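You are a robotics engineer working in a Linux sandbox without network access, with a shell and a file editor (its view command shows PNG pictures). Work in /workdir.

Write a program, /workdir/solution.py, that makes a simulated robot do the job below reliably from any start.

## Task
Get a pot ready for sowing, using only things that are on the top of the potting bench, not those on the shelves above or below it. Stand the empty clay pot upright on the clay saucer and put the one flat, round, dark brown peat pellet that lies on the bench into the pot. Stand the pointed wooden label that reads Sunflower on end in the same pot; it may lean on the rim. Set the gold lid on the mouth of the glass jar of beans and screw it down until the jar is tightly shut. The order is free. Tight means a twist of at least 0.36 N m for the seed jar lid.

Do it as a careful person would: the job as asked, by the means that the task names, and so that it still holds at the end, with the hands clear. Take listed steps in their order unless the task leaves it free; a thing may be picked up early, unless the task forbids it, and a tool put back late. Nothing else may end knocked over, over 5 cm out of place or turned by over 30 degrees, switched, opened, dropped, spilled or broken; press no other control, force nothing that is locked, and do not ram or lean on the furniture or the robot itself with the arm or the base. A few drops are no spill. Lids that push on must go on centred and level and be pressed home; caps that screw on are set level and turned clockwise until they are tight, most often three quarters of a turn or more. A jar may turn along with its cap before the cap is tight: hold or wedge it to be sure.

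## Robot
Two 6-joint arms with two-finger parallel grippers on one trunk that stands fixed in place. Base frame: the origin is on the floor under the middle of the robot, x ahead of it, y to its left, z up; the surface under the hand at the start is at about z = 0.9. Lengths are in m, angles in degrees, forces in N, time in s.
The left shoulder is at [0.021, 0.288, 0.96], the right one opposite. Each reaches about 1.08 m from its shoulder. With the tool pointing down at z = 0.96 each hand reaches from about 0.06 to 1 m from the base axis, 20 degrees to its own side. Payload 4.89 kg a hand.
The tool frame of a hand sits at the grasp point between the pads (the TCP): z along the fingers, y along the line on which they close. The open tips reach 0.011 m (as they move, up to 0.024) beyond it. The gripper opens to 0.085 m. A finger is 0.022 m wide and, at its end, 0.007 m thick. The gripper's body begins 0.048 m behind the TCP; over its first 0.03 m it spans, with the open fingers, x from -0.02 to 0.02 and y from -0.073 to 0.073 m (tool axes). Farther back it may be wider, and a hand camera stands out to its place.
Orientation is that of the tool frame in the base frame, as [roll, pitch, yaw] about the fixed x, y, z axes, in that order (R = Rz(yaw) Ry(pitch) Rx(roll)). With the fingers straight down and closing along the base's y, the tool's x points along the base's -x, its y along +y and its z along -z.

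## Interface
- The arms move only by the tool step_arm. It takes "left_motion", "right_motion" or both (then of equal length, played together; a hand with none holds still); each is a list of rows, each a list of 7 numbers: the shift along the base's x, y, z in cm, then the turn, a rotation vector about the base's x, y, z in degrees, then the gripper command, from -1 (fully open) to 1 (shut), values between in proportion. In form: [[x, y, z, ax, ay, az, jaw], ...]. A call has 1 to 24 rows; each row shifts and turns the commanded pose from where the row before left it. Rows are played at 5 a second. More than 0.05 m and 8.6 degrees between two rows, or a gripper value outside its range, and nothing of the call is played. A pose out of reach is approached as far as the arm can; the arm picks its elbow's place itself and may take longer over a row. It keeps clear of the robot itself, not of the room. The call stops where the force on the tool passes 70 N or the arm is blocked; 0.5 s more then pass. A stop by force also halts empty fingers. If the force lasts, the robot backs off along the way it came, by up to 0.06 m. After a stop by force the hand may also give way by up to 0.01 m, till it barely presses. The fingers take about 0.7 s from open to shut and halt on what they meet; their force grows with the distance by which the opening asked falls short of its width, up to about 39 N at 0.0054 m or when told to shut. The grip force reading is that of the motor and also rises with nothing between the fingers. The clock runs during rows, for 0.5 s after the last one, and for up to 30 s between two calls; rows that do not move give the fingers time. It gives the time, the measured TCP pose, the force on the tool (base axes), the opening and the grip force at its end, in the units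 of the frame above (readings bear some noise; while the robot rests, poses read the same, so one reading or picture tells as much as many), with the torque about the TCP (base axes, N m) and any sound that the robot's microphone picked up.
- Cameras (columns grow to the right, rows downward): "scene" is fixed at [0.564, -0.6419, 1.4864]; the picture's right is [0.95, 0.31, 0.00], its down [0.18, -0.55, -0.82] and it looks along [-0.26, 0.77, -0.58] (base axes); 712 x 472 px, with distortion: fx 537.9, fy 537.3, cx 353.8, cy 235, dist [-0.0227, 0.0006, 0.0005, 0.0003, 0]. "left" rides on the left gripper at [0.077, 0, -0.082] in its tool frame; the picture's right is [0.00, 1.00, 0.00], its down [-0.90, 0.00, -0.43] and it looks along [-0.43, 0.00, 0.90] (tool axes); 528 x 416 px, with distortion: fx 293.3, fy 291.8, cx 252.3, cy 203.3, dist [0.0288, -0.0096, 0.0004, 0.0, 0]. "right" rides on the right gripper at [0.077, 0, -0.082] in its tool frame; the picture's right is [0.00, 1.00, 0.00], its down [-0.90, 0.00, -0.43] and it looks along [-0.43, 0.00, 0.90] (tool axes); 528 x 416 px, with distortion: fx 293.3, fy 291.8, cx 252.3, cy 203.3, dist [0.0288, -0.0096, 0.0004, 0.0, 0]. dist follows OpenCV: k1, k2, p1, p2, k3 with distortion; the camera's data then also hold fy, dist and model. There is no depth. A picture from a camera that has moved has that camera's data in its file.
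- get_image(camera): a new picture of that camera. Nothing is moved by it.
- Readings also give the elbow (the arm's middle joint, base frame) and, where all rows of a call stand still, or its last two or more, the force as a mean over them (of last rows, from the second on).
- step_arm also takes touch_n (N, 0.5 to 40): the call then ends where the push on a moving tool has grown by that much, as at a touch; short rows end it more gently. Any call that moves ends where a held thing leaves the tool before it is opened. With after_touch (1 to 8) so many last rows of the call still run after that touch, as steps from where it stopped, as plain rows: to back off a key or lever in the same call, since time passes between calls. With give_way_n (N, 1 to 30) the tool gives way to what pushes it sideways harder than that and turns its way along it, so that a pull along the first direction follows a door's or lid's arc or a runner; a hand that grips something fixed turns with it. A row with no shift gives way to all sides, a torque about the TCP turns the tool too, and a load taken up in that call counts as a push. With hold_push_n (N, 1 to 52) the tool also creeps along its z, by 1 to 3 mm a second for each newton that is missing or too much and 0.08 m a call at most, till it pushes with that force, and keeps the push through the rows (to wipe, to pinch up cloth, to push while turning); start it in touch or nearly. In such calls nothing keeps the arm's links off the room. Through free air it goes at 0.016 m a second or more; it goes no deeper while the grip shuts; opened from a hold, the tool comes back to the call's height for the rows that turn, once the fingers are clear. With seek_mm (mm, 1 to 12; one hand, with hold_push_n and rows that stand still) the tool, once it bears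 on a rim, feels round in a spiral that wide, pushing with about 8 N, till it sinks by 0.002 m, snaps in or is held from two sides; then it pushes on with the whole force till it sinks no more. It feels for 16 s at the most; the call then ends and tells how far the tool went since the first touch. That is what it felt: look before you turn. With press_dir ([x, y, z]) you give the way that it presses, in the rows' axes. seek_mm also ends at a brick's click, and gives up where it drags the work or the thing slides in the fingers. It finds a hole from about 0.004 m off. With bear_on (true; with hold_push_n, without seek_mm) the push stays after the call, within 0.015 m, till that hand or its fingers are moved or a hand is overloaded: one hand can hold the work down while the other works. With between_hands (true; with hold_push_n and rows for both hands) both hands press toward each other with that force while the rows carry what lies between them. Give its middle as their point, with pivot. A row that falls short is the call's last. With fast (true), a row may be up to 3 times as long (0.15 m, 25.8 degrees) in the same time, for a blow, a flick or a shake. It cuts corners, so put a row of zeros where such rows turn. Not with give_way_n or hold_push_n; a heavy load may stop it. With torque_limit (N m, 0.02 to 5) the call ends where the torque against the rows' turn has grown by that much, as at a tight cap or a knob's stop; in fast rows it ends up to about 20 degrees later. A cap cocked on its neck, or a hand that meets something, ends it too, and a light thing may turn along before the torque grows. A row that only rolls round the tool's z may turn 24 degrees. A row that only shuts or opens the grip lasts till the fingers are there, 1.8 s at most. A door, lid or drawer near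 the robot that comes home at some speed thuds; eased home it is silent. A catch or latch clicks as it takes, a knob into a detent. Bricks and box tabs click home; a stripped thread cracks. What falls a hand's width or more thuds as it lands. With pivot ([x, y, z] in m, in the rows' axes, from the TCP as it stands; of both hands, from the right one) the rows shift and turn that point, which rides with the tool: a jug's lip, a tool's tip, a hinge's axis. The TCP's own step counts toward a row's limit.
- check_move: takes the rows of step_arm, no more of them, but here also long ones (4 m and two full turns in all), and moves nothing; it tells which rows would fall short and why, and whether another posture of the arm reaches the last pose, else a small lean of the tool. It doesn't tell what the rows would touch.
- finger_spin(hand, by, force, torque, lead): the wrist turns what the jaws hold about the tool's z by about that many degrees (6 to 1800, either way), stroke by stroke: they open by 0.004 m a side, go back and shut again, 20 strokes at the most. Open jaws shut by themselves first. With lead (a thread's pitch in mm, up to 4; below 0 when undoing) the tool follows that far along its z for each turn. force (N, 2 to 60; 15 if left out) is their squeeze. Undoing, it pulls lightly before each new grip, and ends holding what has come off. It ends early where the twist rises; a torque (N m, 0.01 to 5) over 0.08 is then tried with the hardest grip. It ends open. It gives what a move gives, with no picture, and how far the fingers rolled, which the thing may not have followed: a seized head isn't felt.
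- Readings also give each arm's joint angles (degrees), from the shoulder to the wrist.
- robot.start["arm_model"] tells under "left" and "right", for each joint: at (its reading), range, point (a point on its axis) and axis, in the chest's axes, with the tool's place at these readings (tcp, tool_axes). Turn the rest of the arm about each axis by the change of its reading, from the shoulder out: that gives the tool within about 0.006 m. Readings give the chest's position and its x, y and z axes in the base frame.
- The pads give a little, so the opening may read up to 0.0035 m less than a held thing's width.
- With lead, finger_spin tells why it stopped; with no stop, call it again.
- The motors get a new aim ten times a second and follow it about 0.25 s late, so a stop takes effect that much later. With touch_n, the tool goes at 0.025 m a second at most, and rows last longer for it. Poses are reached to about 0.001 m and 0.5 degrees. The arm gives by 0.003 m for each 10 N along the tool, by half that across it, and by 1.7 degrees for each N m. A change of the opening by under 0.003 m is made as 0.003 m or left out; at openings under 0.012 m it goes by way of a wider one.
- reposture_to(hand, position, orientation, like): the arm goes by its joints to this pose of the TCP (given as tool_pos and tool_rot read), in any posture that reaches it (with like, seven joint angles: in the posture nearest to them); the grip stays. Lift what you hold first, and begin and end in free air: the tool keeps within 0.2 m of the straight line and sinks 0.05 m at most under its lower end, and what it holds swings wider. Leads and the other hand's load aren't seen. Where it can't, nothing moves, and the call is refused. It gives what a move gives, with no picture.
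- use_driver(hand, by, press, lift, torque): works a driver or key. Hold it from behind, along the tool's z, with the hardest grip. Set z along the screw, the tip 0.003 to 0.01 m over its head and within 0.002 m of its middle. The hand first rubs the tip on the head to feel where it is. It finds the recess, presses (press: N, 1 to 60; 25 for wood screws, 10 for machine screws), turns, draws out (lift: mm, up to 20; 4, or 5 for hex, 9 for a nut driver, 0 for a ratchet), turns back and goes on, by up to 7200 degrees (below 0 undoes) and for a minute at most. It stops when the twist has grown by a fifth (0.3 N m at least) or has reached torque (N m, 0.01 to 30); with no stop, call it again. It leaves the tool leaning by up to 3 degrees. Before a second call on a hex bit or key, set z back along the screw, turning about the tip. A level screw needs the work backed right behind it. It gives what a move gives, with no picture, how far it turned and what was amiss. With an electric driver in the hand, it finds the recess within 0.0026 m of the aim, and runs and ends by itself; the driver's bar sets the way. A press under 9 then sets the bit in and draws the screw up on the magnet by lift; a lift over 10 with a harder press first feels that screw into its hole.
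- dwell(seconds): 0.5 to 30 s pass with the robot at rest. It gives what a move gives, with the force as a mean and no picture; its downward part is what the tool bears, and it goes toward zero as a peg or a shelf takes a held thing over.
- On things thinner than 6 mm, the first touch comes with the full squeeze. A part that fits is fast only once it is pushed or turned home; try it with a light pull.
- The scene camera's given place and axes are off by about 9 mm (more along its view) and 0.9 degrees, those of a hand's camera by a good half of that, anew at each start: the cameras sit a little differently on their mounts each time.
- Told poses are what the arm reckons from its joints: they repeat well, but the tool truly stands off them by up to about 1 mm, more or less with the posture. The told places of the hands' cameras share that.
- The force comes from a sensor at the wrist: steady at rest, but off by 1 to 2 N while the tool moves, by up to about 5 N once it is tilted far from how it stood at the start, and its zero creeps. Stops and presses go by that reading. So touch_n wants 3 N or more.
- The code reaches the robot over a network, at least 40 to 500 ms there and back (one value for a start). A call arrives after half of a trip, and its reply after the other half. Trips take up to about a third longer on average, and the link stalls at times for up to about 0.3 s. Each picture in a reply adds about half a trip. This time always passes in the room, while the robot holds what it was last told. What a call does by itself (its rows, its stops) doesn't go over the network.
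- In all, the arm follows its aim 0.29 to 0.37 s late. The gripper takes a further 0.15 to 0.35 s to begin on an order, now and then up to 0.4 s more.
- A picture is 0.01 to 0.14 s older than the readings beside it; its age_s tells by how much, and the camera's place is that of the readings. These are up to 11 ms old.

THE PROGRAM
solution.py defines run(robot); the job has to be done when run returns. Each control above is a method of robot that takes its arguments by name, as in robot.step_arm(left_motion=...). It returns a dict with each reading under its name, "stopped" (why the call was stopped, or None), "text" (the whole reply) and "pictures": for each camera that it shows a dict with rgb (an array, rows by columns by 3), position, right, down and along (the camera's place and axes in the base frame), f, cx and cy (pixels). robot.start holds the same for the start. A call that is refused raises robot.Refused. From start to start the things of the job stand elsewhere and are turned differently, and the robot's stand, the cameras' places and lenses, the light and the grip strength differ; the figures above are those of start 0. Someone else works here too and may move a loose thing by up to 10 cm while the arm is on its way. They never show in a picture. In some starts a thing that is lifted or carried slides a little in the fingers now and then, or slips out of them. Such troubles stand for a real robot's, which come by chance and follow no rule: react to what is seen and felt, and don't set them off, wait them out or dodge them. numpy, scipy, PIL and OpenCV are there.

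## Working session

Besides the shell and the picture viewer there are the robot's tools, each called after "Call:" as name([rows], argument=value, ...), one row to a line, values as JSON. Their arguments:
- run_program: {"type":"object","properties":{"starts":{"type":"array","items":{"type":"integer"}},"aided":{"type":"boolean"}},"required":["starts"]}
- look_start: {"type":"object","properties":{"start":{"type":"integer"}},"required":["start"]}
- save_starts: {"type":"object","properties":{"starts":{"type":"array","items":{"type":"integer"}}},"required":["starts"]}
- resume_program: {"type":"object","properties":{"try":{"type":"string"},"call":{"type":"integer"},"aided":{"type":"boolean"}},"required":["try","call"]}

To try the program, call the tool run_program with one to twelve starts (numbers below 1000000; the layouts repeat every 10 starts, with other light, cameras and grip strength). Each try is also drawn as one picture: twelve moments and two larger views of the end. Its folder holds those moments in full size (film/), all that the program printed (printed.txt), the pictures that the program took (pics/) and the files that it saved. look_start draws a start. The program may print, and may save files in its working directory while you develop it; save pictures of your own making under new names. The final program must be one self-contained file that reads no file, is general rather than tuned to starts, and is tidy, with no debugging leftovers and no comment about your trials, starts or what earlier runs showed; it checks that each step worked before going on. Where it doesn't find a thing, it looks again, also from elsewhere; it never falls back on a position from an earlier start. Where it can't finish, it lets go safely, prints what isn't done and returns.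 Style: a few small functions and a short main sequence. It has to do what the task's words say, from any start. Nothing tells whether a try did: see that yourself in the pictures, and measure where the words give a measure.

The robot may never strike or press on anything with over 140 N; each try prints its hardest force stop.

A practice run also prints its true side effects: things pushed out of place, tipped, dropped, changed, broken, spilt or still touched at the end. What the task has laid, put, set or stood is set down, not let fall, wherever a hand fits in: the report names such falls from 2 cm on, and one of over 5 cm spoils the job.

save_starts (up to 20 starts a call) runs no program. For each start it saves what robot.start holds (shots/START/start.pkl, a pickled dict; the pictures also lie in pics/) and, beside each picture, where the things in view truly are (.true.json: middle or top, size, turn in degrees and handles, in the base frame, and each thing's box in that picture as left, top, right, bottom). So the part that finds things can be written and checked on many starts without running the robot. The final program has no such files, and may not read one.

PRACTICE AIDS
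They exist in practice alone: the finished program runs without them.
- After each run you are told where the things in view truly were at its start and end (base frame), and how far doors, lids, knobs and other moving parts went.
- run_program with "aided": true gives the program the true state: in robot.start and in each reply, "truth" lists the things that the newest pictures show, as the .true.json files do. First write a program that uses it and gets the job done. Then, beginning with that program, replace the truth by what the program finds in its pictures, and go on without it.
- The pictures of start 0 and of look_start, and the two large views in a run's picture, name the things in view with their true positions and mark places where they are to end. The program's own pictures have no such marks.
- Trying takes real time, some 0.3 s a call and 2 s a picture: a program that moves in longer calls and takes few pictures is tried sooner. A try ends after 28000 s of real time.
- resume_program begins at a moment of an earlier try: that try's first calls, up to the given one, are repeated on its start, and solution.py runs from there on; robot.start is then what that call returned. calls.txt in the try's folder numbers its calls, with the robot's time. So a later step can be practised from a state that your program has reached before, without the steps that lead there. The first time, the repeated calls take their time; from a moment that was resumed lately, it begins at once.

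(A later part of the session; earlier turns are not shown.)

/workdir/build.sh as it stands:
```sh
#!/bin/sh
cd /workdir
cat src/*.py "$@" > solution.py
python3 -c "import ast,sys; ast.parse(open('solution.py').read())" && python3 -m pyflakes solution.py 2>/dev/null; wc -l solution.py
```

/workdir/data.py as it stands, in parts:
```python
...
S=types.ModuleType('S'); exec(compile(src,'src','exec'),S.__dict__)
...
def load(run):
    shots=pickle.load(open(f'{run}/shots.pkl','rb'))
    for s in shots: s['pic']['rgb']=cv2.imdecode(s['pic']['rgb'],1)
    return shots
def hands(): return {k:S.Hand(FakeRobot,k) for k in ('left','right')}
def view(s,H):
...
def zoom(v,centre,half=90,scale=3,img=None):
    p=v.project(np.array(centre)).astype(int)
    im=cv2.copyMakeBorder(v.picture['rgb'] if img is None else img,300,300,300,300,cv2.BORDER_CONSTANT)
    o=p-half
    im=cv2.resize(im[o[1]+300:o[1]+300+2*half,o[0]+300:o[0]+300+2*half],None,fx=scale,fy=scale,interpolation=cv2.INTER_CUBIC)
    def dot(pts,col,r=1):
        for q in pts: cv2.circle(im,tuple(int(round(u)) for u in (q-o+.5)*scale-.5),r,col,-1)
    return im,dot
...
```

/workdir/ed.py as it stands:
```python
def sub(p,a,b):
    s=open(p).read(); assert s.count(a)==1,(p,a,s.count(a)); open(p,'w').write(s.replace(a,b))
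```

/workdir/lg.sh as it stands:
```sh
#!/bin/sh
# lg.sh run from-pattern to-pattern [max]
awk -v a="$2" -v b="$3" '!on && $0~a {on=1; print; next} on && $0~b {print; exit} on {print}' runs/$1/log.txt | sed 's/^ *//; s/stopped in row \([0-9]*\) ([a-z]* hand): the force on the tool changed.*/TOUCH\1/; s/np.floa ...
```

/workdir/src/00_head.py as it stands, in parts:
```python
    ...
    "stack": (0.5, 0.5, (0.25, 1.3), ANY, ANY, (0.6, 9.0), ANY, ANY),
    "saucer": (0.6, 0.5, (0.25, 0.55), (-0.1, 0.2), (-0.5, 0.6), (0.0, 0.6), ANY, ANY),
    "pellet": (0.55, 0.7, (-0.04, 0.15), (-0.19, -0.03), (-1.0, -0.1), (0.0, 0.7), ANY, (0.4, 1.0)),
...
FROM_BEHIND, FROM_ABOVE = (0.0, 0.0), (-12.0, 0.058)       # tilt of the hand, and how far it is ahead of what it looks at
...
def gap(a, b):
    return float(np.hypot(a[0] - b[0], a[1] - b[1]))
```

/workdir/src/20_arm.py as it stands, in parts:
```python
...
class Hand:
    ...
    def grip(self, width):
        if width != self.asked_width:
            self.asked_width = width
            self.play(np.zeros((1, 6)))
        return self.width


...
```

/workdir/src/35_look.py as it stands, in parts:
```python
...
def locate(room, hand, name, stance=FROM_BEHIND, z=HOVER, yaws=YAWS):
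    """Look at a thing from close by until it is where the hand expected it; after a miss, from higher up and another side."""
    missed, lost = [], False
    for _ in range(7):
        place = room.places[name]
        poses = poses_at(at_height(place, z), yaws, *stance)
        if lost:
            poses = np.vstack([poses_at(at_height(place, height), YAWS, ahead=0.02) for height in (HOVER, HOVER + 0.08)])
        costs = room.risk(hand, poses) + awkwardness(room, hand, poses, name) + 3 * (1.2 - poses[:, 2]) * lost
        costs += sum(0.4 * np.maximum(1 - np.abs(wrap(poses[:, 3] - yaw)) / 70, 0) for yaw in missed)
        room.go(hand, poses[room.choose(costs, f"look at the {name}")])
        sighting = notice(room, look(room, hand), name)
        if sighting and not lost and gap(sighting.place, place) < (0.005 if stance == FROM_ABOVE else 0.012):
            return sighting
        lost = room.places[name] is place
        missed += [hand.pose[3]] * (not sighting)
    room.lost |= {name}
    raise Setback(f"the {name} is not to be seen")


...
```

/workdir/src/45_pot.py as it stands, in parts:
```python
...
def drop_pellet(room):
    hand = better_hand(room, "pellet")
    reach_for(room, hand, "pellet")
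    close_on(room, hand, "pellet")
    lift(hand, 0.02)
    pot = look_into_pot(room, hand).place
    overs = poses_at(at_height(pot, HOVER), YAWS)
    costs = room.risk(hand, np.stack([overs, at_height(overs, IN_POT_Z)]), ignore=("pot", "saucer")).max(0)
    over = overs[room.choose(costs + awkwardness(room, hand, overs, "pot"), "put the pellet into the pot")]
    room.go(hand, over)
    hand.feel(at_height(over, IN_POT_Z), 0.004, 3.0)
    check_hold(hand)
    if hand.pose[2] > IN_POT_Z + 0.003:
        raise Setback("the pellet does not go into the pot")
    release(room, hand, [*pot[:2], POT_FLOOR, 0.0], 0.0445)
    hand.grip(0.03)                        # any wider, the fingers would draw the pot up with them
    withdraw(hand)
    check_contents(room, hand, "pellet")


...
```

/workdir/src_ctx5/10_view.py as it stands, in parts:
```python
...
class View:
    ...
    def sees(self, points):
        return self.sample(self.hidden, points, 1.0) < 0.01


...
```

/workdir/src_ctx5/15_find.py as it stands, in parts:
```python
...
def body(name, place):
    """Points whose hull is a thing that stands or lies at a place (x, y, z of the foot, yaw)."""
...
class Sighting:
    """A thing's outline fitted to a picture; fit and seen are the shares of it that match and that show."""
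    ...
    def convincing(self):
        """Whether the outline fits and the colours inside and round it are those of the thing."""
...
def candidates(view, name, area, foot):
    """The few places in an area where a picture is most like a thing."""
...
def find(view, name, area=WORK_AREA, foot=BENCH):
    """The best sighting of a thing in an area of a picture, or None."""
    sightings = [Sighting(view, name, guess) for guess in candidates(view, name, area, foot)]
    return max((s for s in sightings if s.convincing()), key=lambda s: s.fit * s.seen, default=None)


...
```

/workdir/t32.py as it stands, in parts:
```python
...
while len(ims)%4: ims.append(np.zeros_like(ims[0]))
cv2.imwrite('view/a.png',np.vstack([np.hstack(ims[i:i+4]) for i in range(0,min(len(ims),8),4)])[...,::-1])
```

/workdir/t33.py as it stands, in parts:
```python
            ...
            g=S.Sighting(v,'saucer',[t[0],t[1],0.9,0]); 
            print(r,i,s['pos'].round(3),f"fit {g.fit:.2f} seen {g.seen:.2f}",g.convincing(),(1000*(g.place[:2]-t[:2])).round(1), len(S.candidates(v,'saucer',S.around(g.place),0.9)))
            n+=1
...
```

```bash
cd /workdir && for s in 60 64 65; do echo == $s; awk '/> locate saucer \(0.0, 0.048\)/{on=1} on && /^    = seen saucer/{p=1} p{print; n++} p && /check_stack/{exit}' runs/027_start$s/log.txt | sed 's/^ *//; s/stopped in row \([0-9]*\) ([a-z]* hand): the force on the tool changed.*/TOUCH\1/; s/np.float64//g; s/  */ /g' | grep -v image | cut -c1-130 | tail -22; done
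```

```text
== 60
= seen saucer [ 0.5832 -0.0632 0.9 0. ] fit 1.00 seen 0.74 err [ 0.2 -0.2]
#137 t173 r n2 [ 0.5895 -0.0754 0.9753] [-59.8 0.1] w 0.0736 F [0.0, -0.7, -1.7] Tz 0.01 
* pot (0.59, -0.077, 0.934, -120.0, 0)
#139 t175 r n1 [ 0.5826 -0.0623 0.9753] [-59.8 0.1] w 0.0736 F [-0.2, -0.4, -1.8] Tz 0.01 
* pot (0.583, -0.064, 0.934, -120.0, 0)
* pot (0.583, -0.064, 0.935, -120.0, 0)
#141 t180 r n22 {'touch_n': 4.0} [ 0.5829 -0.062 0.9456] [-59.8 -0. ] w 0.0736 F [-0.1, -0.1, 0.8] Tz 0.01 TOUCH17
* pot (0.584, -0.064, 0.905, -120.0, 0)
> release [(0.5829), (-0.062), 0.905, 0.0]
#142 t182 r n1 [ 0.5829 -0.062 0.9457] [-59.8 -0. ] w 0.0851 F [-0.5, 0.0, 0.4] Tz 0.03 
#144 t184 r n6 [ 0.5828 -0.0623 1.0218] [-59.8 -0. ] w 0.0851 F [-0.7, -0.1, -0.4] Tz 0.0 
> check_stack
== 64
= seen saucer [ 0.5965 -0.1902 0.9 0. ] fit 1.00 seen 0.68 err [ 0.5 -1.2]
#199 t218 r n2 [ 0.6074 -0.1964 0.9721] [-20.3 0.1] w 0.0772 F [0.1, -0.1, -1.5] Tz 0.0 
* pot (0.609, -0.196, 0.933, -20.0, 0)
#201 t219 r n1 [ 0.5956 -0.1896 0.9712] [-20.3 0.1] w 0.0767 F [0.1, 0.4, -1.4] Tz 0.01 
* pot (0.597, -0.19, 0.932, -20.0, 0)
#203 t223 r n20 {'touch_n': 4.0} [ 0.5964 -0.1895 0.9437] [-20.4 0.1] w 0.0767 F [-0.6, 0.1, 0.4] Tz 0.0 TOUCH17
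* pot (0.598, -0.19, 0.905, -20.0, 0)
> release [(0.5964), (-0.1895), 0.905, 0.0]
#204 t225 r n1 [ 0.5964 -0.1895 0.9438] [-20.3 0.1] w 0.0853 F [-0.4, -0.2, 0.2] Tz 0.02 
#206 t227 r n6 [ 0.5958 -0.1897 1.0226] [-20.3 0.1] w 0.0853 F [0.0, -0.3, -0.1] Tz -0.02 
> check_stack
== 65
= seen saucer [ 0.5917 -0.0419 0.9 0. ] fit 1.00 seen 0.81 err [-0.3 1.1]
#137 t169 r n2 [ 0.6109 -0.0415 0.9754] [10. -0.1] w 0.0759 F [-0.1, 0.4, -1.1] Tz -0.01 
* pot (0.611, -0.041, 0.936, -110.0, 0)
#139 t171 r n1 [ 0.5918 -0.043 0.976 ] [10. -0.] w 0.0732 F [-0.2, 0.1, -0.8] Tz -0.01 
* pot (0.591, -0.043, 0.934, -110.0, 0)
* pot (0.592, -0.043, 0.934, -110.0, 0)
#141 t176 r n22 {'touch_n': 4.0} [ 0.5916 -0.0424 0.9471] [10. 0.] w 0.0732 F [-0.6, 0.2, 1.2] Tz -0.01 TOUCH18
* pot (0.591, -0.042, 0.905, -110.0, 0)
> release [(0.5916), (-0.0424), 0.905, 0.0]
#142 t177 r n1 [ 0.5916 -0.0424 0.9471] [10. 0.] w 0.0848 F [-0.4, 0.2, 0.7] Tz -0.01 
#144 t179 r n5 [ 0.5915 -0.0432 1.0224] [10. 0.] w 0.0848 F [0.0, 0.0, 0.1] Tz -0.02 
> check_stack
```

```bash
cd /workdir && for s in 60 64 65; do echo == $s; awk '/> check_stack/{p=1} p{print}' runs/027_start$s/log.txt | sed 's/^ *//; s/stopped in row \([0-9]*\) ([a-z]* hand): the force on the tool changed.*/TOUCH\1/; s/np.float64//g; s/  */ /g' | grep -v image | grep -B4 -A1 -E "^\* (pot|saucer)" | cut -c1-140 | head -24; done
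```

```text
== 60
#177 t224 r n7 {'touch_n': 3.0} [ 0.5831 -0.0637 0.9951] [-29.7 -0.1] w 0.0389 F [-0.5, -0.5, 0.1] Tz 0.0 
* pellet (0.583, -0.064, 0.971, -152.0, 0)
> release [(0.5840744074408931), (-0.06388518970428542), 0.911, 0.0]
#178 t225 r n1 [ 0.583 -0.0637 0.9951] [-29.7 -0.1] w 0.0449 F [-0.4, -0.6, 0.2] Tz 0.01 
* pot (0.583, -0.064, 0.905, -120.0, 0)
* pellet (0.583, -0.064, 0.911, -145.0, 0)
#179 t227 r n1 [ 0.5836 -0.0633 0.9964] [-29.7 -0.1] w 0.03 F [-0.1, 0.8, 3.0] Tz 0.01 
* pot (0.581, -0.069, 0.905, -120.0, 0)
* pellet (0.581, -0.069, 0.911, -145.0, 0)
== 64
#239 t262 r n7 {'touch_n': 3.0} [ 0.5977 -0.1899 0.9962] [29.9 -0.1] w 0.0377 F [0.2, 0.0, 0.2] Tz 0.02 
* pellet (0.598, -0.189, 0.971, -85.0, 0)
> release [(0.598095359806259), (-0.18980034201766918), 0.911, 0.0]
#240 t264 r n1 [ 0.5978 -0.19 0.9965] [29.9 -0.1] w 0.0455 F [0.1, -0.1, 0.1] Tz 0.01 
* pot (0.597, -0.19, 0.905, -21.0, 0)
* pellet (0.596, -0.188, 0.911, -81.0, 0)
#241 t266 r n1 [ 0.5979 -0.1903 0.9975] [29.9 -0. ] w 0.0299 F [0.7, -0.1, 2.4] Tz 0.0 
* pot (0.594, -0.184, 0.905, -21.0, 0)
* pellet (0.593, -0.183, 0.911, -81.0, 0)
== 65
#177 t218 r n7 {'touch_n': 3.0} [ 0.5913 -0.0412 0.9959] [10. -0.3] w 0.0373 F [-0.4, 0.0, 0.7] Tz -0.01 
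* pellet (0.591, -0.041, 0.971, -149.0, 0)
> release [(0.5912788522851654), (-0.04146638107111475), 0.911, 0.0]
#178 t219 r n1 [ 0.5914 -0.0412 0.9961] [10. -0.2] w 0.0448 F [-0.3, 0.1, 0.8] Tz 0.0 
* pot (0.592, -0.042, 0.905, -110.0, 0)
* pellet (0.592, -0.041, 0.911, -135.0, 0)
#179 t221 r n1 [ 0.5912 -0.0414 0.9975] [10. -0.1] w 0.03 F [-0.1, -0.1, 2.9] Tz -0.01 
* pot (0.59, -0.035, 0.905, -110.0, 0)
* pellet (0.591, -0.034, 0.911, -135.0, 0)
```

```bash
cd /workdir && W=140 ./lg.sh 027_start66 "> take_label" "> stand_label" 130 | grep -v -E "image|notice" | tail -n +12 | head -90
```

```text
= front 0.319
> reach_for label
> locate label (0.0, 0.0)
#322 t337 r n3 [0.4092 -0.2325 1.0277] [173. 0.4] w 0.0853 F [-0.4, -0.5, -0.3] Tz 0.02 
#324 t338 r n3 [0.5319 -0.2512 1.0421] [159.7 0.6] w 0.0853 F [-0.4, 0.1, -0.2] Tz 0.02 
#326 t340 r n3 [0.64 -0.2904 1.0218] [160.2 0.2] w 0.0853 F [-0.5, 0.0, -0.1] Tz 0.03 
= seen label [0.6403 -0.2841 0.9 268.1591] fit 0.97 seen 1.00 err [-0.7 -0.1]
= seen label [0.6403 -0.2841 0.9 268.1591] fit 0.97 seen 1.00 err [-0.7 -0.1]
> locate label (0.0, 0.0)
#329 t342 r n2 [0.6404 -0.284 0.9638] [160.2 0.2] w 0.0853 F [0.3, 0.0, 0.3] Tz 0.01 
= seen label [0.6409 -0.284 0.9 268.0747] fit 0.97 seen 1.00 err [-0.1 -0.]
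= seen label [0.6409 -0.284 0.9 268.0747] fit 0.97 seen 1.00 err [-0.1 -0.]
#331 t344 r n1 [0.6402 -0.2843 0.9637] [160.2 0.1] w 0.0304 F [-0.2, 0.1, 0.2] Tz 0.02 
#333 t347 r n10 [0.6422 -0.2439 0.9513] [88.3 -0.1] w 0.0304 F [-0.3, -0.2, -0.6] Tz 0.02 
* label (0.665, -0.328, 0.9, 88.0, 0)
#335 t348 r n1 [0.6422 -0.244 0.9285] [88.4 0.] w 0.0304 F [-0.2, 0.1, 0.0] Tz 0.02 
* label (0.689, -0.37, 0.9, 88.0, 0)
#336 t350 r n10 {'touch_n': 4.0} [0.6418 -0.2441 0.9229] [88.4 0.] w 0.0304 F [-0.2, 0.1, 1.4] Tz 0.02 TOUCH10
> close_on label
#337 t352 r n1 [0.642 -0.2441 0.9233] [88.4 -0.] w 0.0087 F [0.2, -0.2, 3.3] Tz 0.02 
! Setback the label is not in the hand
! Setback the label is not in the hand
! Setback the label is not in the hand
> let_go
> let_go
> release [(0.642), (-0.2441), 0.9, 0.0]
#338 t353 r n1 [0.6421 -0.2438 0.9227] [88.4 -0.] w 0.0296 F [-0.3, 0.1, 1.6] Tz 0.03 
#340 t355 r n7 [0.6422 -0.2439 1.0218] [88.4 -0.] w 0.0296 F [-0.5, 0.2, -0.2] Tz 0.01 
#341 t357 r n1 [0.6422 -0.2439 1.0215] [88.4 0.] w 0.0847 F [-0.3, 0.3, -0.5] Tz 0.02 
> check_contents label
> look_into_pot
> locate pot (-12.0, 0.058)
#343 t360 r n10 [0.4178 0.0969 1.0526] [79.9 -12.1] w 0.0847 F [-0.6, -0.1, -0.6] Tz 0.05 
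= seen pot [0.4085 0.0399 0.905 0.] fit 1.00 seen 1.00 err [-0.5 0.9]
= seen pot [0.4085 0.0399 0.905 0.] fit 1.00 seen 1.00 err [-0.5 0.9]
= seen pot [0.4085 0.0399 0.905 0.] fit 1.00 seen 1.00 err [-0.5 0.9]
! Setback the label is not in the pot
> search ['label']
#346 t364 r n12 [0.3397 -0.3998 1.1596] [0. 0.3] w 0.0847 F [-0.3, 0.2, 0.0] Tz 0.02 
#348 t365 l n3 [0.3797 0.3193 1.1696] [-0.1 -0.1] w 0.0853 F [-0.7, 0.0, -1.0] Tz 0.0 
#351 t368 l n4 [0.5405 0.2998 1.1685] [-0.1 -0.2] w 0.0853 F [-0.1, 0.1, -0.5] Tz -0.01 
#354 t371 l n6 [0.5396 0.0391 1.1693] [-0.1 -0.] w 0.0853 F [0.2, -0.4, -0.7] Tz -0.03 
#357 t374 l n4 [0.38 0.0396 1.1691] [-0.1 0.1] w 0.0853 F [0.1, -0.2, -0.1] Tz 0.0 
#360 t377 l n9 [0.3402 0.3997 1.1595] [-0.1 -0.] w 0.0853 F [-0.4, 0.1, -0.2] Tz -0.02 
#362 t379 r n3 [0.3803 -0.3196 1.1698] [-0.3 0.1] w 0.0847 F [-0.5, -0.7, -0.2] Tz 0.01 
#365 t382 r n4 [0.5404 -0.2995 1.1693] [-0.3 0.1] w 0.0847 F [0.0, 0.2, -0.7] Tz 0.03 
#368 t385 r n6 [0.5403 -0.0398 1.1699] [-0.3 0.2] w 0.0847 F [-0.1, -0.2, -0.2] Tz 0.02 
#371 t388 r n4 [0.3797 -0.0399 1.1694] [-0.3 0.3] w 0.0847 F [0.2, 0.2, -0.1] Tz 0.03 
#374 t392 r n9 [0.3398 -0.3997 1.1596] [-0.2 0.3] w 0.0847 F [-0.1, 0.7, -0.1] Tz 0.01 
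#376 t393 l n2 [0.3966 0.3559 1.1439] [14.5 -0.1] w 0.0853 F [-0.1, 0.4, -0.9] Tz -0.01 
#379 t396 l n6 [0.5214 0.2399 1.1616] [-28.5 -0.2] w 0.0853 F [-0.4, 0.2, -0.9] Tz -0.04 
#382 t399 l n5 [0.5471 0.033 1.1965] [-18.4 -0.2] w 0.0853 F [-0.5, -0.4, -0.7] Tz -0.01 
#385 t402 l n5 [0.3702 -0.0124 1.1447] [-50.1 0.1] w 0.0853 F [-0.3, -0.8, -0.8] Tz -0.02 
#388 t406 l n10 [0.3404 0.3999 1.1594] [-0.2 0.1] w 0.0853 F [-1.1, -0.5, -0.4] Tz 0.0 
#390 t407 r n3 [0.3856 -0.3185 1.1736] [-17. 0.3] w 0.0847 F [-0.3, -0.4, -0.4] Tz 0.01 
#393 t411 r n4 [0.5299 -0.2303 1.1505] [-5.7 0.3] w 0.0847 F [-0.6, -0.1, 0.1] Tz 0.02 
#396 t414 r n5 [0.5304 -0.0309 1.1714] [-18.3 0.2] w 0.0847 F [0.0, -0.1, 0.2] Tz 0.02 
#399 t418 r n9 [0.3957 0.0102 1.1938] [41.8 0.2] w 0.0847 F [-0.2, -0.5, -0.5] Tz 0.02 
#402 t423 r n10 [0.3402 -0.3988 1.1591] [-0.1 0.2] w 0.0847 F [0.1, 0.2, -0.5] Tz 0.04 
#404 t424 l n2 [0.3683 0.3366 1.1477] [-4.1 -0.1] w 0.0853 F [-0.3, 0.4, -0.4] Tz -0.03 
#407 t427 l n5 [0.5362 0.2673 1.1624] [-24.6 -0.2] w 0.0853 F [-0.8, 0.6, -1.3] Tz -0.02 
#410 t430 l n7 [0.5508 -0.0143 1.169] [15.8 -0.] w 0.0853 F [-0.2, -0.1, -0.9] Tz 0.01 
#413 t433 l n5 [0.3997 0.0906 1.1574] [35.3 0.2] w 0.0853 F [-0.1, -0.3, -0.1] Tz -0.01 
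#416 t437 l n8 [0.3406 0.4009 1.1606] [0.1 0.2] w 0.0853 F [0.6, -0.3, -1.0] Tz -0.02 
#418 t439 r n6 [0.389 -0.3482 1.1708] [38.4 0.1] w 0.0847 F [-0.6, 0.1, -0.7] Tz 0.01 
#421 t442 r n4 [0.5542 -0.2986 1.1404] [11.9 0.] w 0.0853 F [-0.3, -0.1, -0.5] Tz 0.01 
#424 t446 r n7 [0.5558 0.0081 1.1535] [14.9 0.2] w 0.0847 F [-0.4, -0.2, -0.4] Tz 0.03 
#427 t450 r n5 [0.3651 -0.0681 1.1512] [-15.6 0.1] w 0.0847 F [-0.5, -0.2, -0.5] Tz 0.03 
= 0.319 {'saucer': array([0.4097, 0.0378, 0.9 , 0.]), 'jar': array([0.5808, 0.1355, 0.9 , 0.]), 'pot': array([0.4085, 0.0399, 0.905 , 0.]), 
> let_go
> let_go
> check_contents label
> look_into_pot
> locate pot (-12.0, 0.058)
#430 t454 r n5 [0.4442 -0.0053 1.0522] [-50. -11.9] w 0.0847 F [-0.2, 0.3, 0.2] Tz 0.01 
= seen pot [0.409 0.0385 0.905 0.] fit 1.00 seen 1.00 err [-0. -0.5]
= seen pot [0.409 0.0385 0.905 0.] fit 1.00 seen 1.00 err [-0. -0.5]
= seen pot [0.409 0.0385 0.905 0.] fit 1.00 seen 1.00 err [-0. -0.5]
! Setback the label is not in the pot
> search ['label']
#433 t457 r n10 [0.3375 -0.3994 1.1604] [0.3 0.] w 0.0847 F [0.1, 0.4, 0.0] Tz 0.01 
#435 t458 l n3 [0.3811 0.3205 1.17] [0.1 -0.] w 0.0853 F [-0.7, 0.2, -0.4] Tz -0.03 
#438 t461 l n4 [0.5416 0.3004 1.1693] [0.1 0.] w 0.0853 F [-0.1, 0.1, -0.6] Tz -0.01 
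#441 t464 l n6 [0.5408 0.0408 1.1698] [0.1 0.1] w 0.0853 F [-1.1, 0.3, -0.8] Tz -0.02 
```

```bash
cd /workdir && for r in runs/02[247]_*; do awk -v r=$r '/> drop_pellet/{on=1} on && /> release/{p=1} p && /^ *#.* n[0-9]/{n++; w[n]=$0} p && /\* pot/{print r, n, $3,$4,$5} p && /check_contents/{exit}' $r/log.txt; done | head -50; for r in runs/02[247]_*; do awk -v r=$r '/> drop_pellet/{on=1} on && /> release/{p=1} p && /^ *#.* n[0-9]/{s=$0; sub(/.*\] w /,"",s); sub(/Tz.*/,"",s); printf "%s | ", s} p && /check_contents/{print ""; exit}' $r/log.txt; done | head -30
```

```text
runs/022_start48 1 (0.642, -0.194, 0.905,
runs/024_start41 1 (0.678, 0.049, 0.905,
runs/024_start50 1 (0.582, -0.064, 0.905,
runs/024_start56 1 (0.409, 0.039, 0.905,
runs/027_start53 1 (0.631, -0.019, 0.905,
runs/027_start60 1 (0.583, -0.064, 0.905,
runs/027_start60 2 (0.581, -0.069, 0.905,
runs/027_start64 1 (0.597, -0.19, 0.905,
runs/027_start64 2 (0.594, -0.184, 0.905,
runs/027_start65 1 (0.592, -0.042, 0.905,
runs/027_start65 2 (0.59, -0.035, 0.905,
0.045 F [0.0, 0.2, 0.6]  | 0.0301 F [-0.2, 0.0, 0.5]  | 0.0301 F [0.1, 0.0, -0.4]  | 0.0853 F [0.4, 0.3, -0.4]  | 
0.0447 F [0.1, 0.1, 0.7]  | 0.03 F [0.2, 0.0, 0.9]  | 0.03 F [0.4, -0.1, -0.1]  | 0.0853 F [0.5, -0.1, -0.3]  | 
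0.0449 F [-0.4, 0.0, 0.2]  | 0.0296 F [-0.3, -0.2, 0.1]  | 0.03 F [-0.2, 0.1, -0.3]  | 0.085 F [-0.4, 0.1, -0.3]  | 
0.0599 F [-0.3, 0.2, -0.2]  | 0.0599 F [0.1, 0.2, -0.5]  | 0.0848 F [0.0, 0.4, -0.6]  | 
0.0449 F [0.0, 0.5, 1.1]  | 0.0299 F [0.2, 0.5, 1.1]  | 0.0299 F [0.2, 0.3, -0.7]  | 0.0853 F [0.2, 0.5, -0.4]  | 
0.0444 F [-0.1, -0.2, 0.2]  | 0.0304 F [0.1, -0.3, 0.2]  | 0.0304 F [0.0, 0.2, -0.8]  | 0.0848 F [0.0, -0.4, -0.7]  | 
0.0448 F [0.1, 0.5, 0.4]  | 0.03 F [0.2, 0.5, 0.2]  | 0.03 F [0.0, 0.4, -0.2]  | 0.0848 F [0.1, 0.1, -0.2]  | 
0.0442 F [0.2, 0.2, 0.7]  | 0.0301 F [0.1, 0.5, 0.2]  | 0.0301 F [-0.3, 0.6, 0.1]  | 0.0851 F [-0.3, 0.4, 0.0]  | 
0.0444 F [-0.5, -0.6, 1.0]  | 0.03 F [-0.4, -0.8, 0.7]  | 0.03 F [-0.5, -0.2, -0.1]  | 0.0852 F [-0.1, -0.2, 0.0]  | 
0.0441 F [-0.3, 0.1, 0.7]  | 0.03 F [-0.4, 0.0, 0.7]  | 0.03 F [-0.2, 0.1, -0.6]  | 0.0848 F [-0.3, 0.0, -0.5]  | 
0.0448 F [0.3, 0.3, -0.2]  | 0.03 F [0.2, 0.5, -0.2]  | 0.03 F [0.4, 0.2, -0.1]  | 0.0853 F [0.1, 0.3, -0.3]  | 
0.0444 F [1.8, -0.4, -0.2]  | 0.0304 F [2.0, -0.5, -0.3]  | 0.0304 F [1.4, -1.0, -0.4]  | 0.0853 F [1.3, -0.8, -0.4]  | 
0.06 F [0.3, 0.6, -0.3]  | 0.0852 F [-0.1, 0.4, 0.1]  | 
0.0444 F [-0.5, 1.0, 0.1]  | 0.0299 F [-0.4, 0.5, 0.4]  | 0.0299 F [-1.0, 0.1, -0.7]  | 0.0851 F [-0.7, -0.4, -0.7]  | 
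0.0448 F [0.1, 0.0, -1.1]  | 0.0304 F [0.4, -0.2, -1.0]  | 0.0304 F [0.0, -0.6, -0.8]  | 0.0853 F [0.5, -0.1, -1.7]  | 
0.0605 F [-0.1, -0.5, 0.3]  | 0.0605 F [0.1, -0.4, -1.3]  | 0.0853 F [0.2, -0.4, -1.0]  | 
0.0444 F [0.5, -0.3, 0.0]  | 0.0304 F [0.6, -0.5, 0.0]  | 0.0304 F [0.8, -0.5, -1.0]  | 0.0852 F [0.9, -0.1, -1.0]  | 
0.0448 F [-0.2, 0.4, 0.4]  | 0.0296 F [-0.3, 0.4, 0.7]  | 0.0296 F [-0.2, -0.3, -0.1]  | 0.0853 F [-0.1, -0.2, -0.2]  | 
0.0451 F [0.5, -0.9, 0.4]  | 0.03 F [0.4, -0.8, 0.5]  | 0.03 F [0.0, -0.6, -0.2]  | 0.0853 F [0.2, -0.3, -0.2]  | 
0.0444 F [0.8, -0.4, -1.1]  | 0.0304 F [0.5, -0.5, -1.0]  | 0.0304 F [1.2, -0.6, -0.7]  | 0.0848 F [1.2, -0.6, -0.6]  | 
0.0444 F [-0.8, 0.0, 0.5]  | 0.0297 F [-0.7, 0.2, 0.7]  | 0.0297 F [-0.8, 0.2, -0.3]  | 0.0851 F [-0.8, 0.2, -0.2]  | 
0.0448 F [0.0, -0.5, 0.9]  | 0.03 F [0.0, -0.4, 1.0]  | 0.03 F [-0.4, -0.1, -0.4]  | 0.0853 F [0.0, -1.0, 0.1]  | 
0.0449 F [-0.4, -0.6, 0.2]  | 0.03 F [-0.1, 0.8, 3.0]  | 0.0297 F [-0.6, -0.3, -0.5]  | 0.0851 F [-0.4, 0.0, -0.5]  | 
0.0448 F [-0.8, 0.1, 0.4]  | 0.0301 F [-0.4, 0.2, 0.3]  | 0.0301 F [-0.3, 0.4, -0.8]  | 0.0851 F [-0.4, 0.4, -0.6]  | 
0.0455 F [0.1, -0.1, 0.1]  | 0.0299 F [0.7, -0.1, 2.4]  | 0.0296 F [0.1, -0.2, -0.2]  | 0.0853 F [-0.1, 0.0, -0.3]  | 
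0.0448 F [-0.3, 0.1, 0.8]  | 0.03 F [-0.1, -0.1, 2.9]  | 0.03 F [-0.1, 0.0, -0.2]  | 0.0853 F [-0.1, 0.1, -0.1]  | 
0.0444 F [-0.1, 0.0, 0.2]  | 0.0304 F [-0.1, -0.1, 0.4]  | 0.0304 F [-0.3, 0.0, -0.4]  | 0.0853 F [-0.1, -0.2, -0.1]  | 
0.0448 F [-0.9, -0.2, 0.2]  | 0.03 F [-0.7, -0.4, 0.4]  | 0.03 F [-0.7, 0.3, 0.3]  | 0.0851 F [-0.7, 0.0, 0.2]  | 
```

```bash
cd /workdir && cat > t34.py <<'E'
from data import *
import sys
r=sys.argv[1]; name=sys.argv[2]
shots=load(r); H=hands(); ims=[]
for i,s in enumerate(shots):
    if not (s['tag'] or '').startswith('search'): continue
    v=view(s,H)
    if i<8: continue
    t=s['truth'][name]; place=np.array([t[0],t[1],0.9,t[3]])
    if v.sees(S.body(name,place)[None]).mean()<0.9: continue
    g=S.Sighting(v,name,place); c=S.candidates(v,name,S.WORK_AREA,0.9)
    f=S.find(v,name)
    print(i,s['side'],s['pos'].round(2),f"fit {g.fit:.2f} seen {g.seen:.2f}",g.convincing(),'cand',[k for k,p in enumerate(c) if S.gap(p,place)<0.03],'found',f is not None)
    ims.append(zoom(v,place[:3],70,2)[0])
while len(ims)%5: ims.append(ims[0]*0)
cv2.imwrite('view/a.png',np.vstack([np.hstack(ims[i:i+5]) for i in range(0,min(len(ims),10),5)])[...,::-1])
E
python3 t34.py runs/027_start66 label
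```

```text
61 right [ 0.38 -0.32  1.17] fit 0.56 seen 1.00 False cand [2] found False
62 right [ 0.54 -0.3   1.17] fit 0.64 seen 1.00 False cand [1, 2] found False
69 right [ 0.39 -0.32  1.17] fit 0.64 seen 1.00 False cand [2] found False
78 right [ 0.55 -0.3   1.14] fit 0.59 seen 1.00 False cand [0] found False
86 right [ 0.38 -0.32  1.17] fit 0.78 seen 1.00 True cand [3, 4] found True
87 right [ 0.54 -0.3   1.17] fit 0.66 seen 1.00 False cand [0, 2] found False
```

View /workdir/view/a.png

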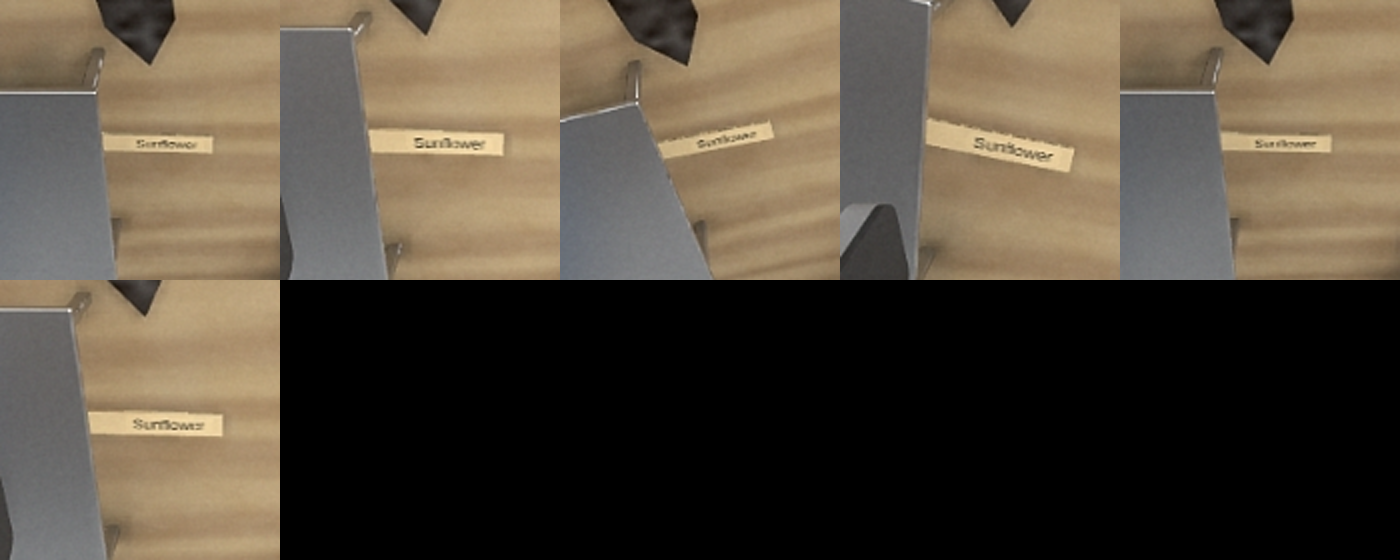

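```bash
cd /workdir && cp -r src src_ctx6 && python3 - <<'E'
from ed import sub
sub('src/00_head.py','"saucer": (0.6, 0.5, (0.25','"saucer": (0.6, 0.35, (0.25')
sub('src/45_pot.py','hand.grip(0.03)                        # any wider','hand.grip(0.038)                       # any wider')
sub('src/35_look.py','''        if sighting and not lost and gap(sighting.place, place) < (0.005 if stance == FROM_ABOVE else 0.012):
            return sighting
''','''        good_view = not lost or (len(missed) > 1 and stance != FROM_ABOVE)
        if sighting and good_view and gap(sighting.place, place) < (0.005 if stance == FROM_ABOVE else 0.012):
            return sighting
''')
E
cat > t35.py <<'E'
from data import *
import sys
n=bad=0
for r in sys.argv[1:]:
    shots=load(r); H=hands()
    for i,s in enumerate(shots[:130]):
        if i and len(s['load']) and s['tag'] and ('saucer' not in s['tag'] or not np.allclose(s['pos'],shots[i-1]['pos'])) and s['load'][0][3]>0.04: continue
        if 'saucer' not in s['truth']: continue
        v=view(s,H); t=s['truth']['saucer']
        f=S.find(v,'saucer')
        if f is None: continue
        n+=1; e=1000*S.gap(f.place,t)
        if e>(4 if v.hand.calibrated else 15) or f.seen<0.5: print(r[5:],i,s['tag'],f"fit {f.fit:.2f} seen {f.seen:.2f} err {e:.1f}",v.hand.calibrated,'stacked' if s['truth']['pot'][2]>0.902 and S.gap(s['truth']['pot'],t)<0.02 else '')
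print(n)
E
(python3 t35.py runs/027_start5* runs/027_start6[012] > o1.txt &  python3 t35.py runs/027_start6[4567] runs/024_start5[246] > o2.txt; wait); cat o1.txt o2.txt
```

```text
027_start50 4 search: fit 1.00 seen 0.39 err 3.5 False 
027_start50 20 calibrate: fit 1.00 seen 0.47 err 8.0 False 
027_start53 1 search: fit 1.00 seen 0.50 err 2.9 False 
027_start53 57 search: fit 1.00 seen 0.48 err 2.3 True stacked
027_start53 63 search: fit 0.73 seen 1.00 err 5.2 True stacked
027_start58 7 search: fit 1.00 seen 0.44 err 14.1 False 
027_start60 4 search: fit 1.00 seen 0.36 err 4.5 False 
027_start60 20 calibrate: fit 1.00 seen 0.47 err 6.5 False 
027_start61 5 search: fit 1.00 seen 0.49 err 5.3 False 
027_start61 43 locate:saucer fit 1.00 seen 0.42 err 0.6 True 
027_start61 52 locate:saucer fit 1.00 seen 0.45 err 0.7 True 
027_start61 61 locate:saucer fit 1.00 seen 0.48 err 1.0 True 
027_start61 125 locate:saucer fit 1.00 seen 0.45 err 0.8 True 
71
027_start64 7 search: fit 1.00 seen 0.46 err 13.9 False 
027_start64 20 calibrate: fit 1.00 seen 0.49 err 17.0 False 
027_start64 24 locate:pot fit 0.98 seen 0.45 err 3.6 True 
027_start64 26 locate:pot fit 0.98 seen 0.45 err 4.1 True 
027_start65 22 locate:pot fit 1.00 seen 0.47 err 1.3 True 
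027_start66 0 search: fit 1.00 seen 0.63 err 15.2 False 
027_start66 2 search: fit 1.00 seen 0.48 err 8.0 False 
027_start66 6 search: fit 1.00 seen 0.46 err 5.6 False 
027_start66 11 calibrate: fit 1.00 seen 0.69 err 15.6 False 
027_start67 1 search: fit 1.00 seen 0.43 err 0.9 False 
024_start54 7 search: fit 1.00 seen 0.48 err 1.9 False 
024_start54 12 search: fit 1.00 seen 0.49 err 4.0 False 
024_start54 23 search: fit 1.00 seen 0.45 err 3.0 False 
024_start54 36 calibrate: fit 1.00 seen 0.44 err 3.3 False 
024_start54 46 search: fit 1.00 seen 0.62 err 5.4 True 
024_start54 49 search: fit 1.00 seen 0.43 err 5.3 True 
024_start54 54 search: fit 1.00 seen 0.40 err 6.1 True 
024_start54 57 search: fit 1.00 seen 0.56 err 5.8 True 
024_start54 62 search: fit 1.00 seen 1.00 err 5.3 True 
024_start54 65 search: fit 1.00 seen 1.00 err 5.7 True 
024_start56 2 search: fit 1.00 seen 0.43 err 10.4 False 
024_start56 6 search: fit 1.00 seen 0.44 err 6.8 False 
87
```

```bash
cd /workdir && ./build.sh exp/debug.py
```

```text
1348 solution.py
```

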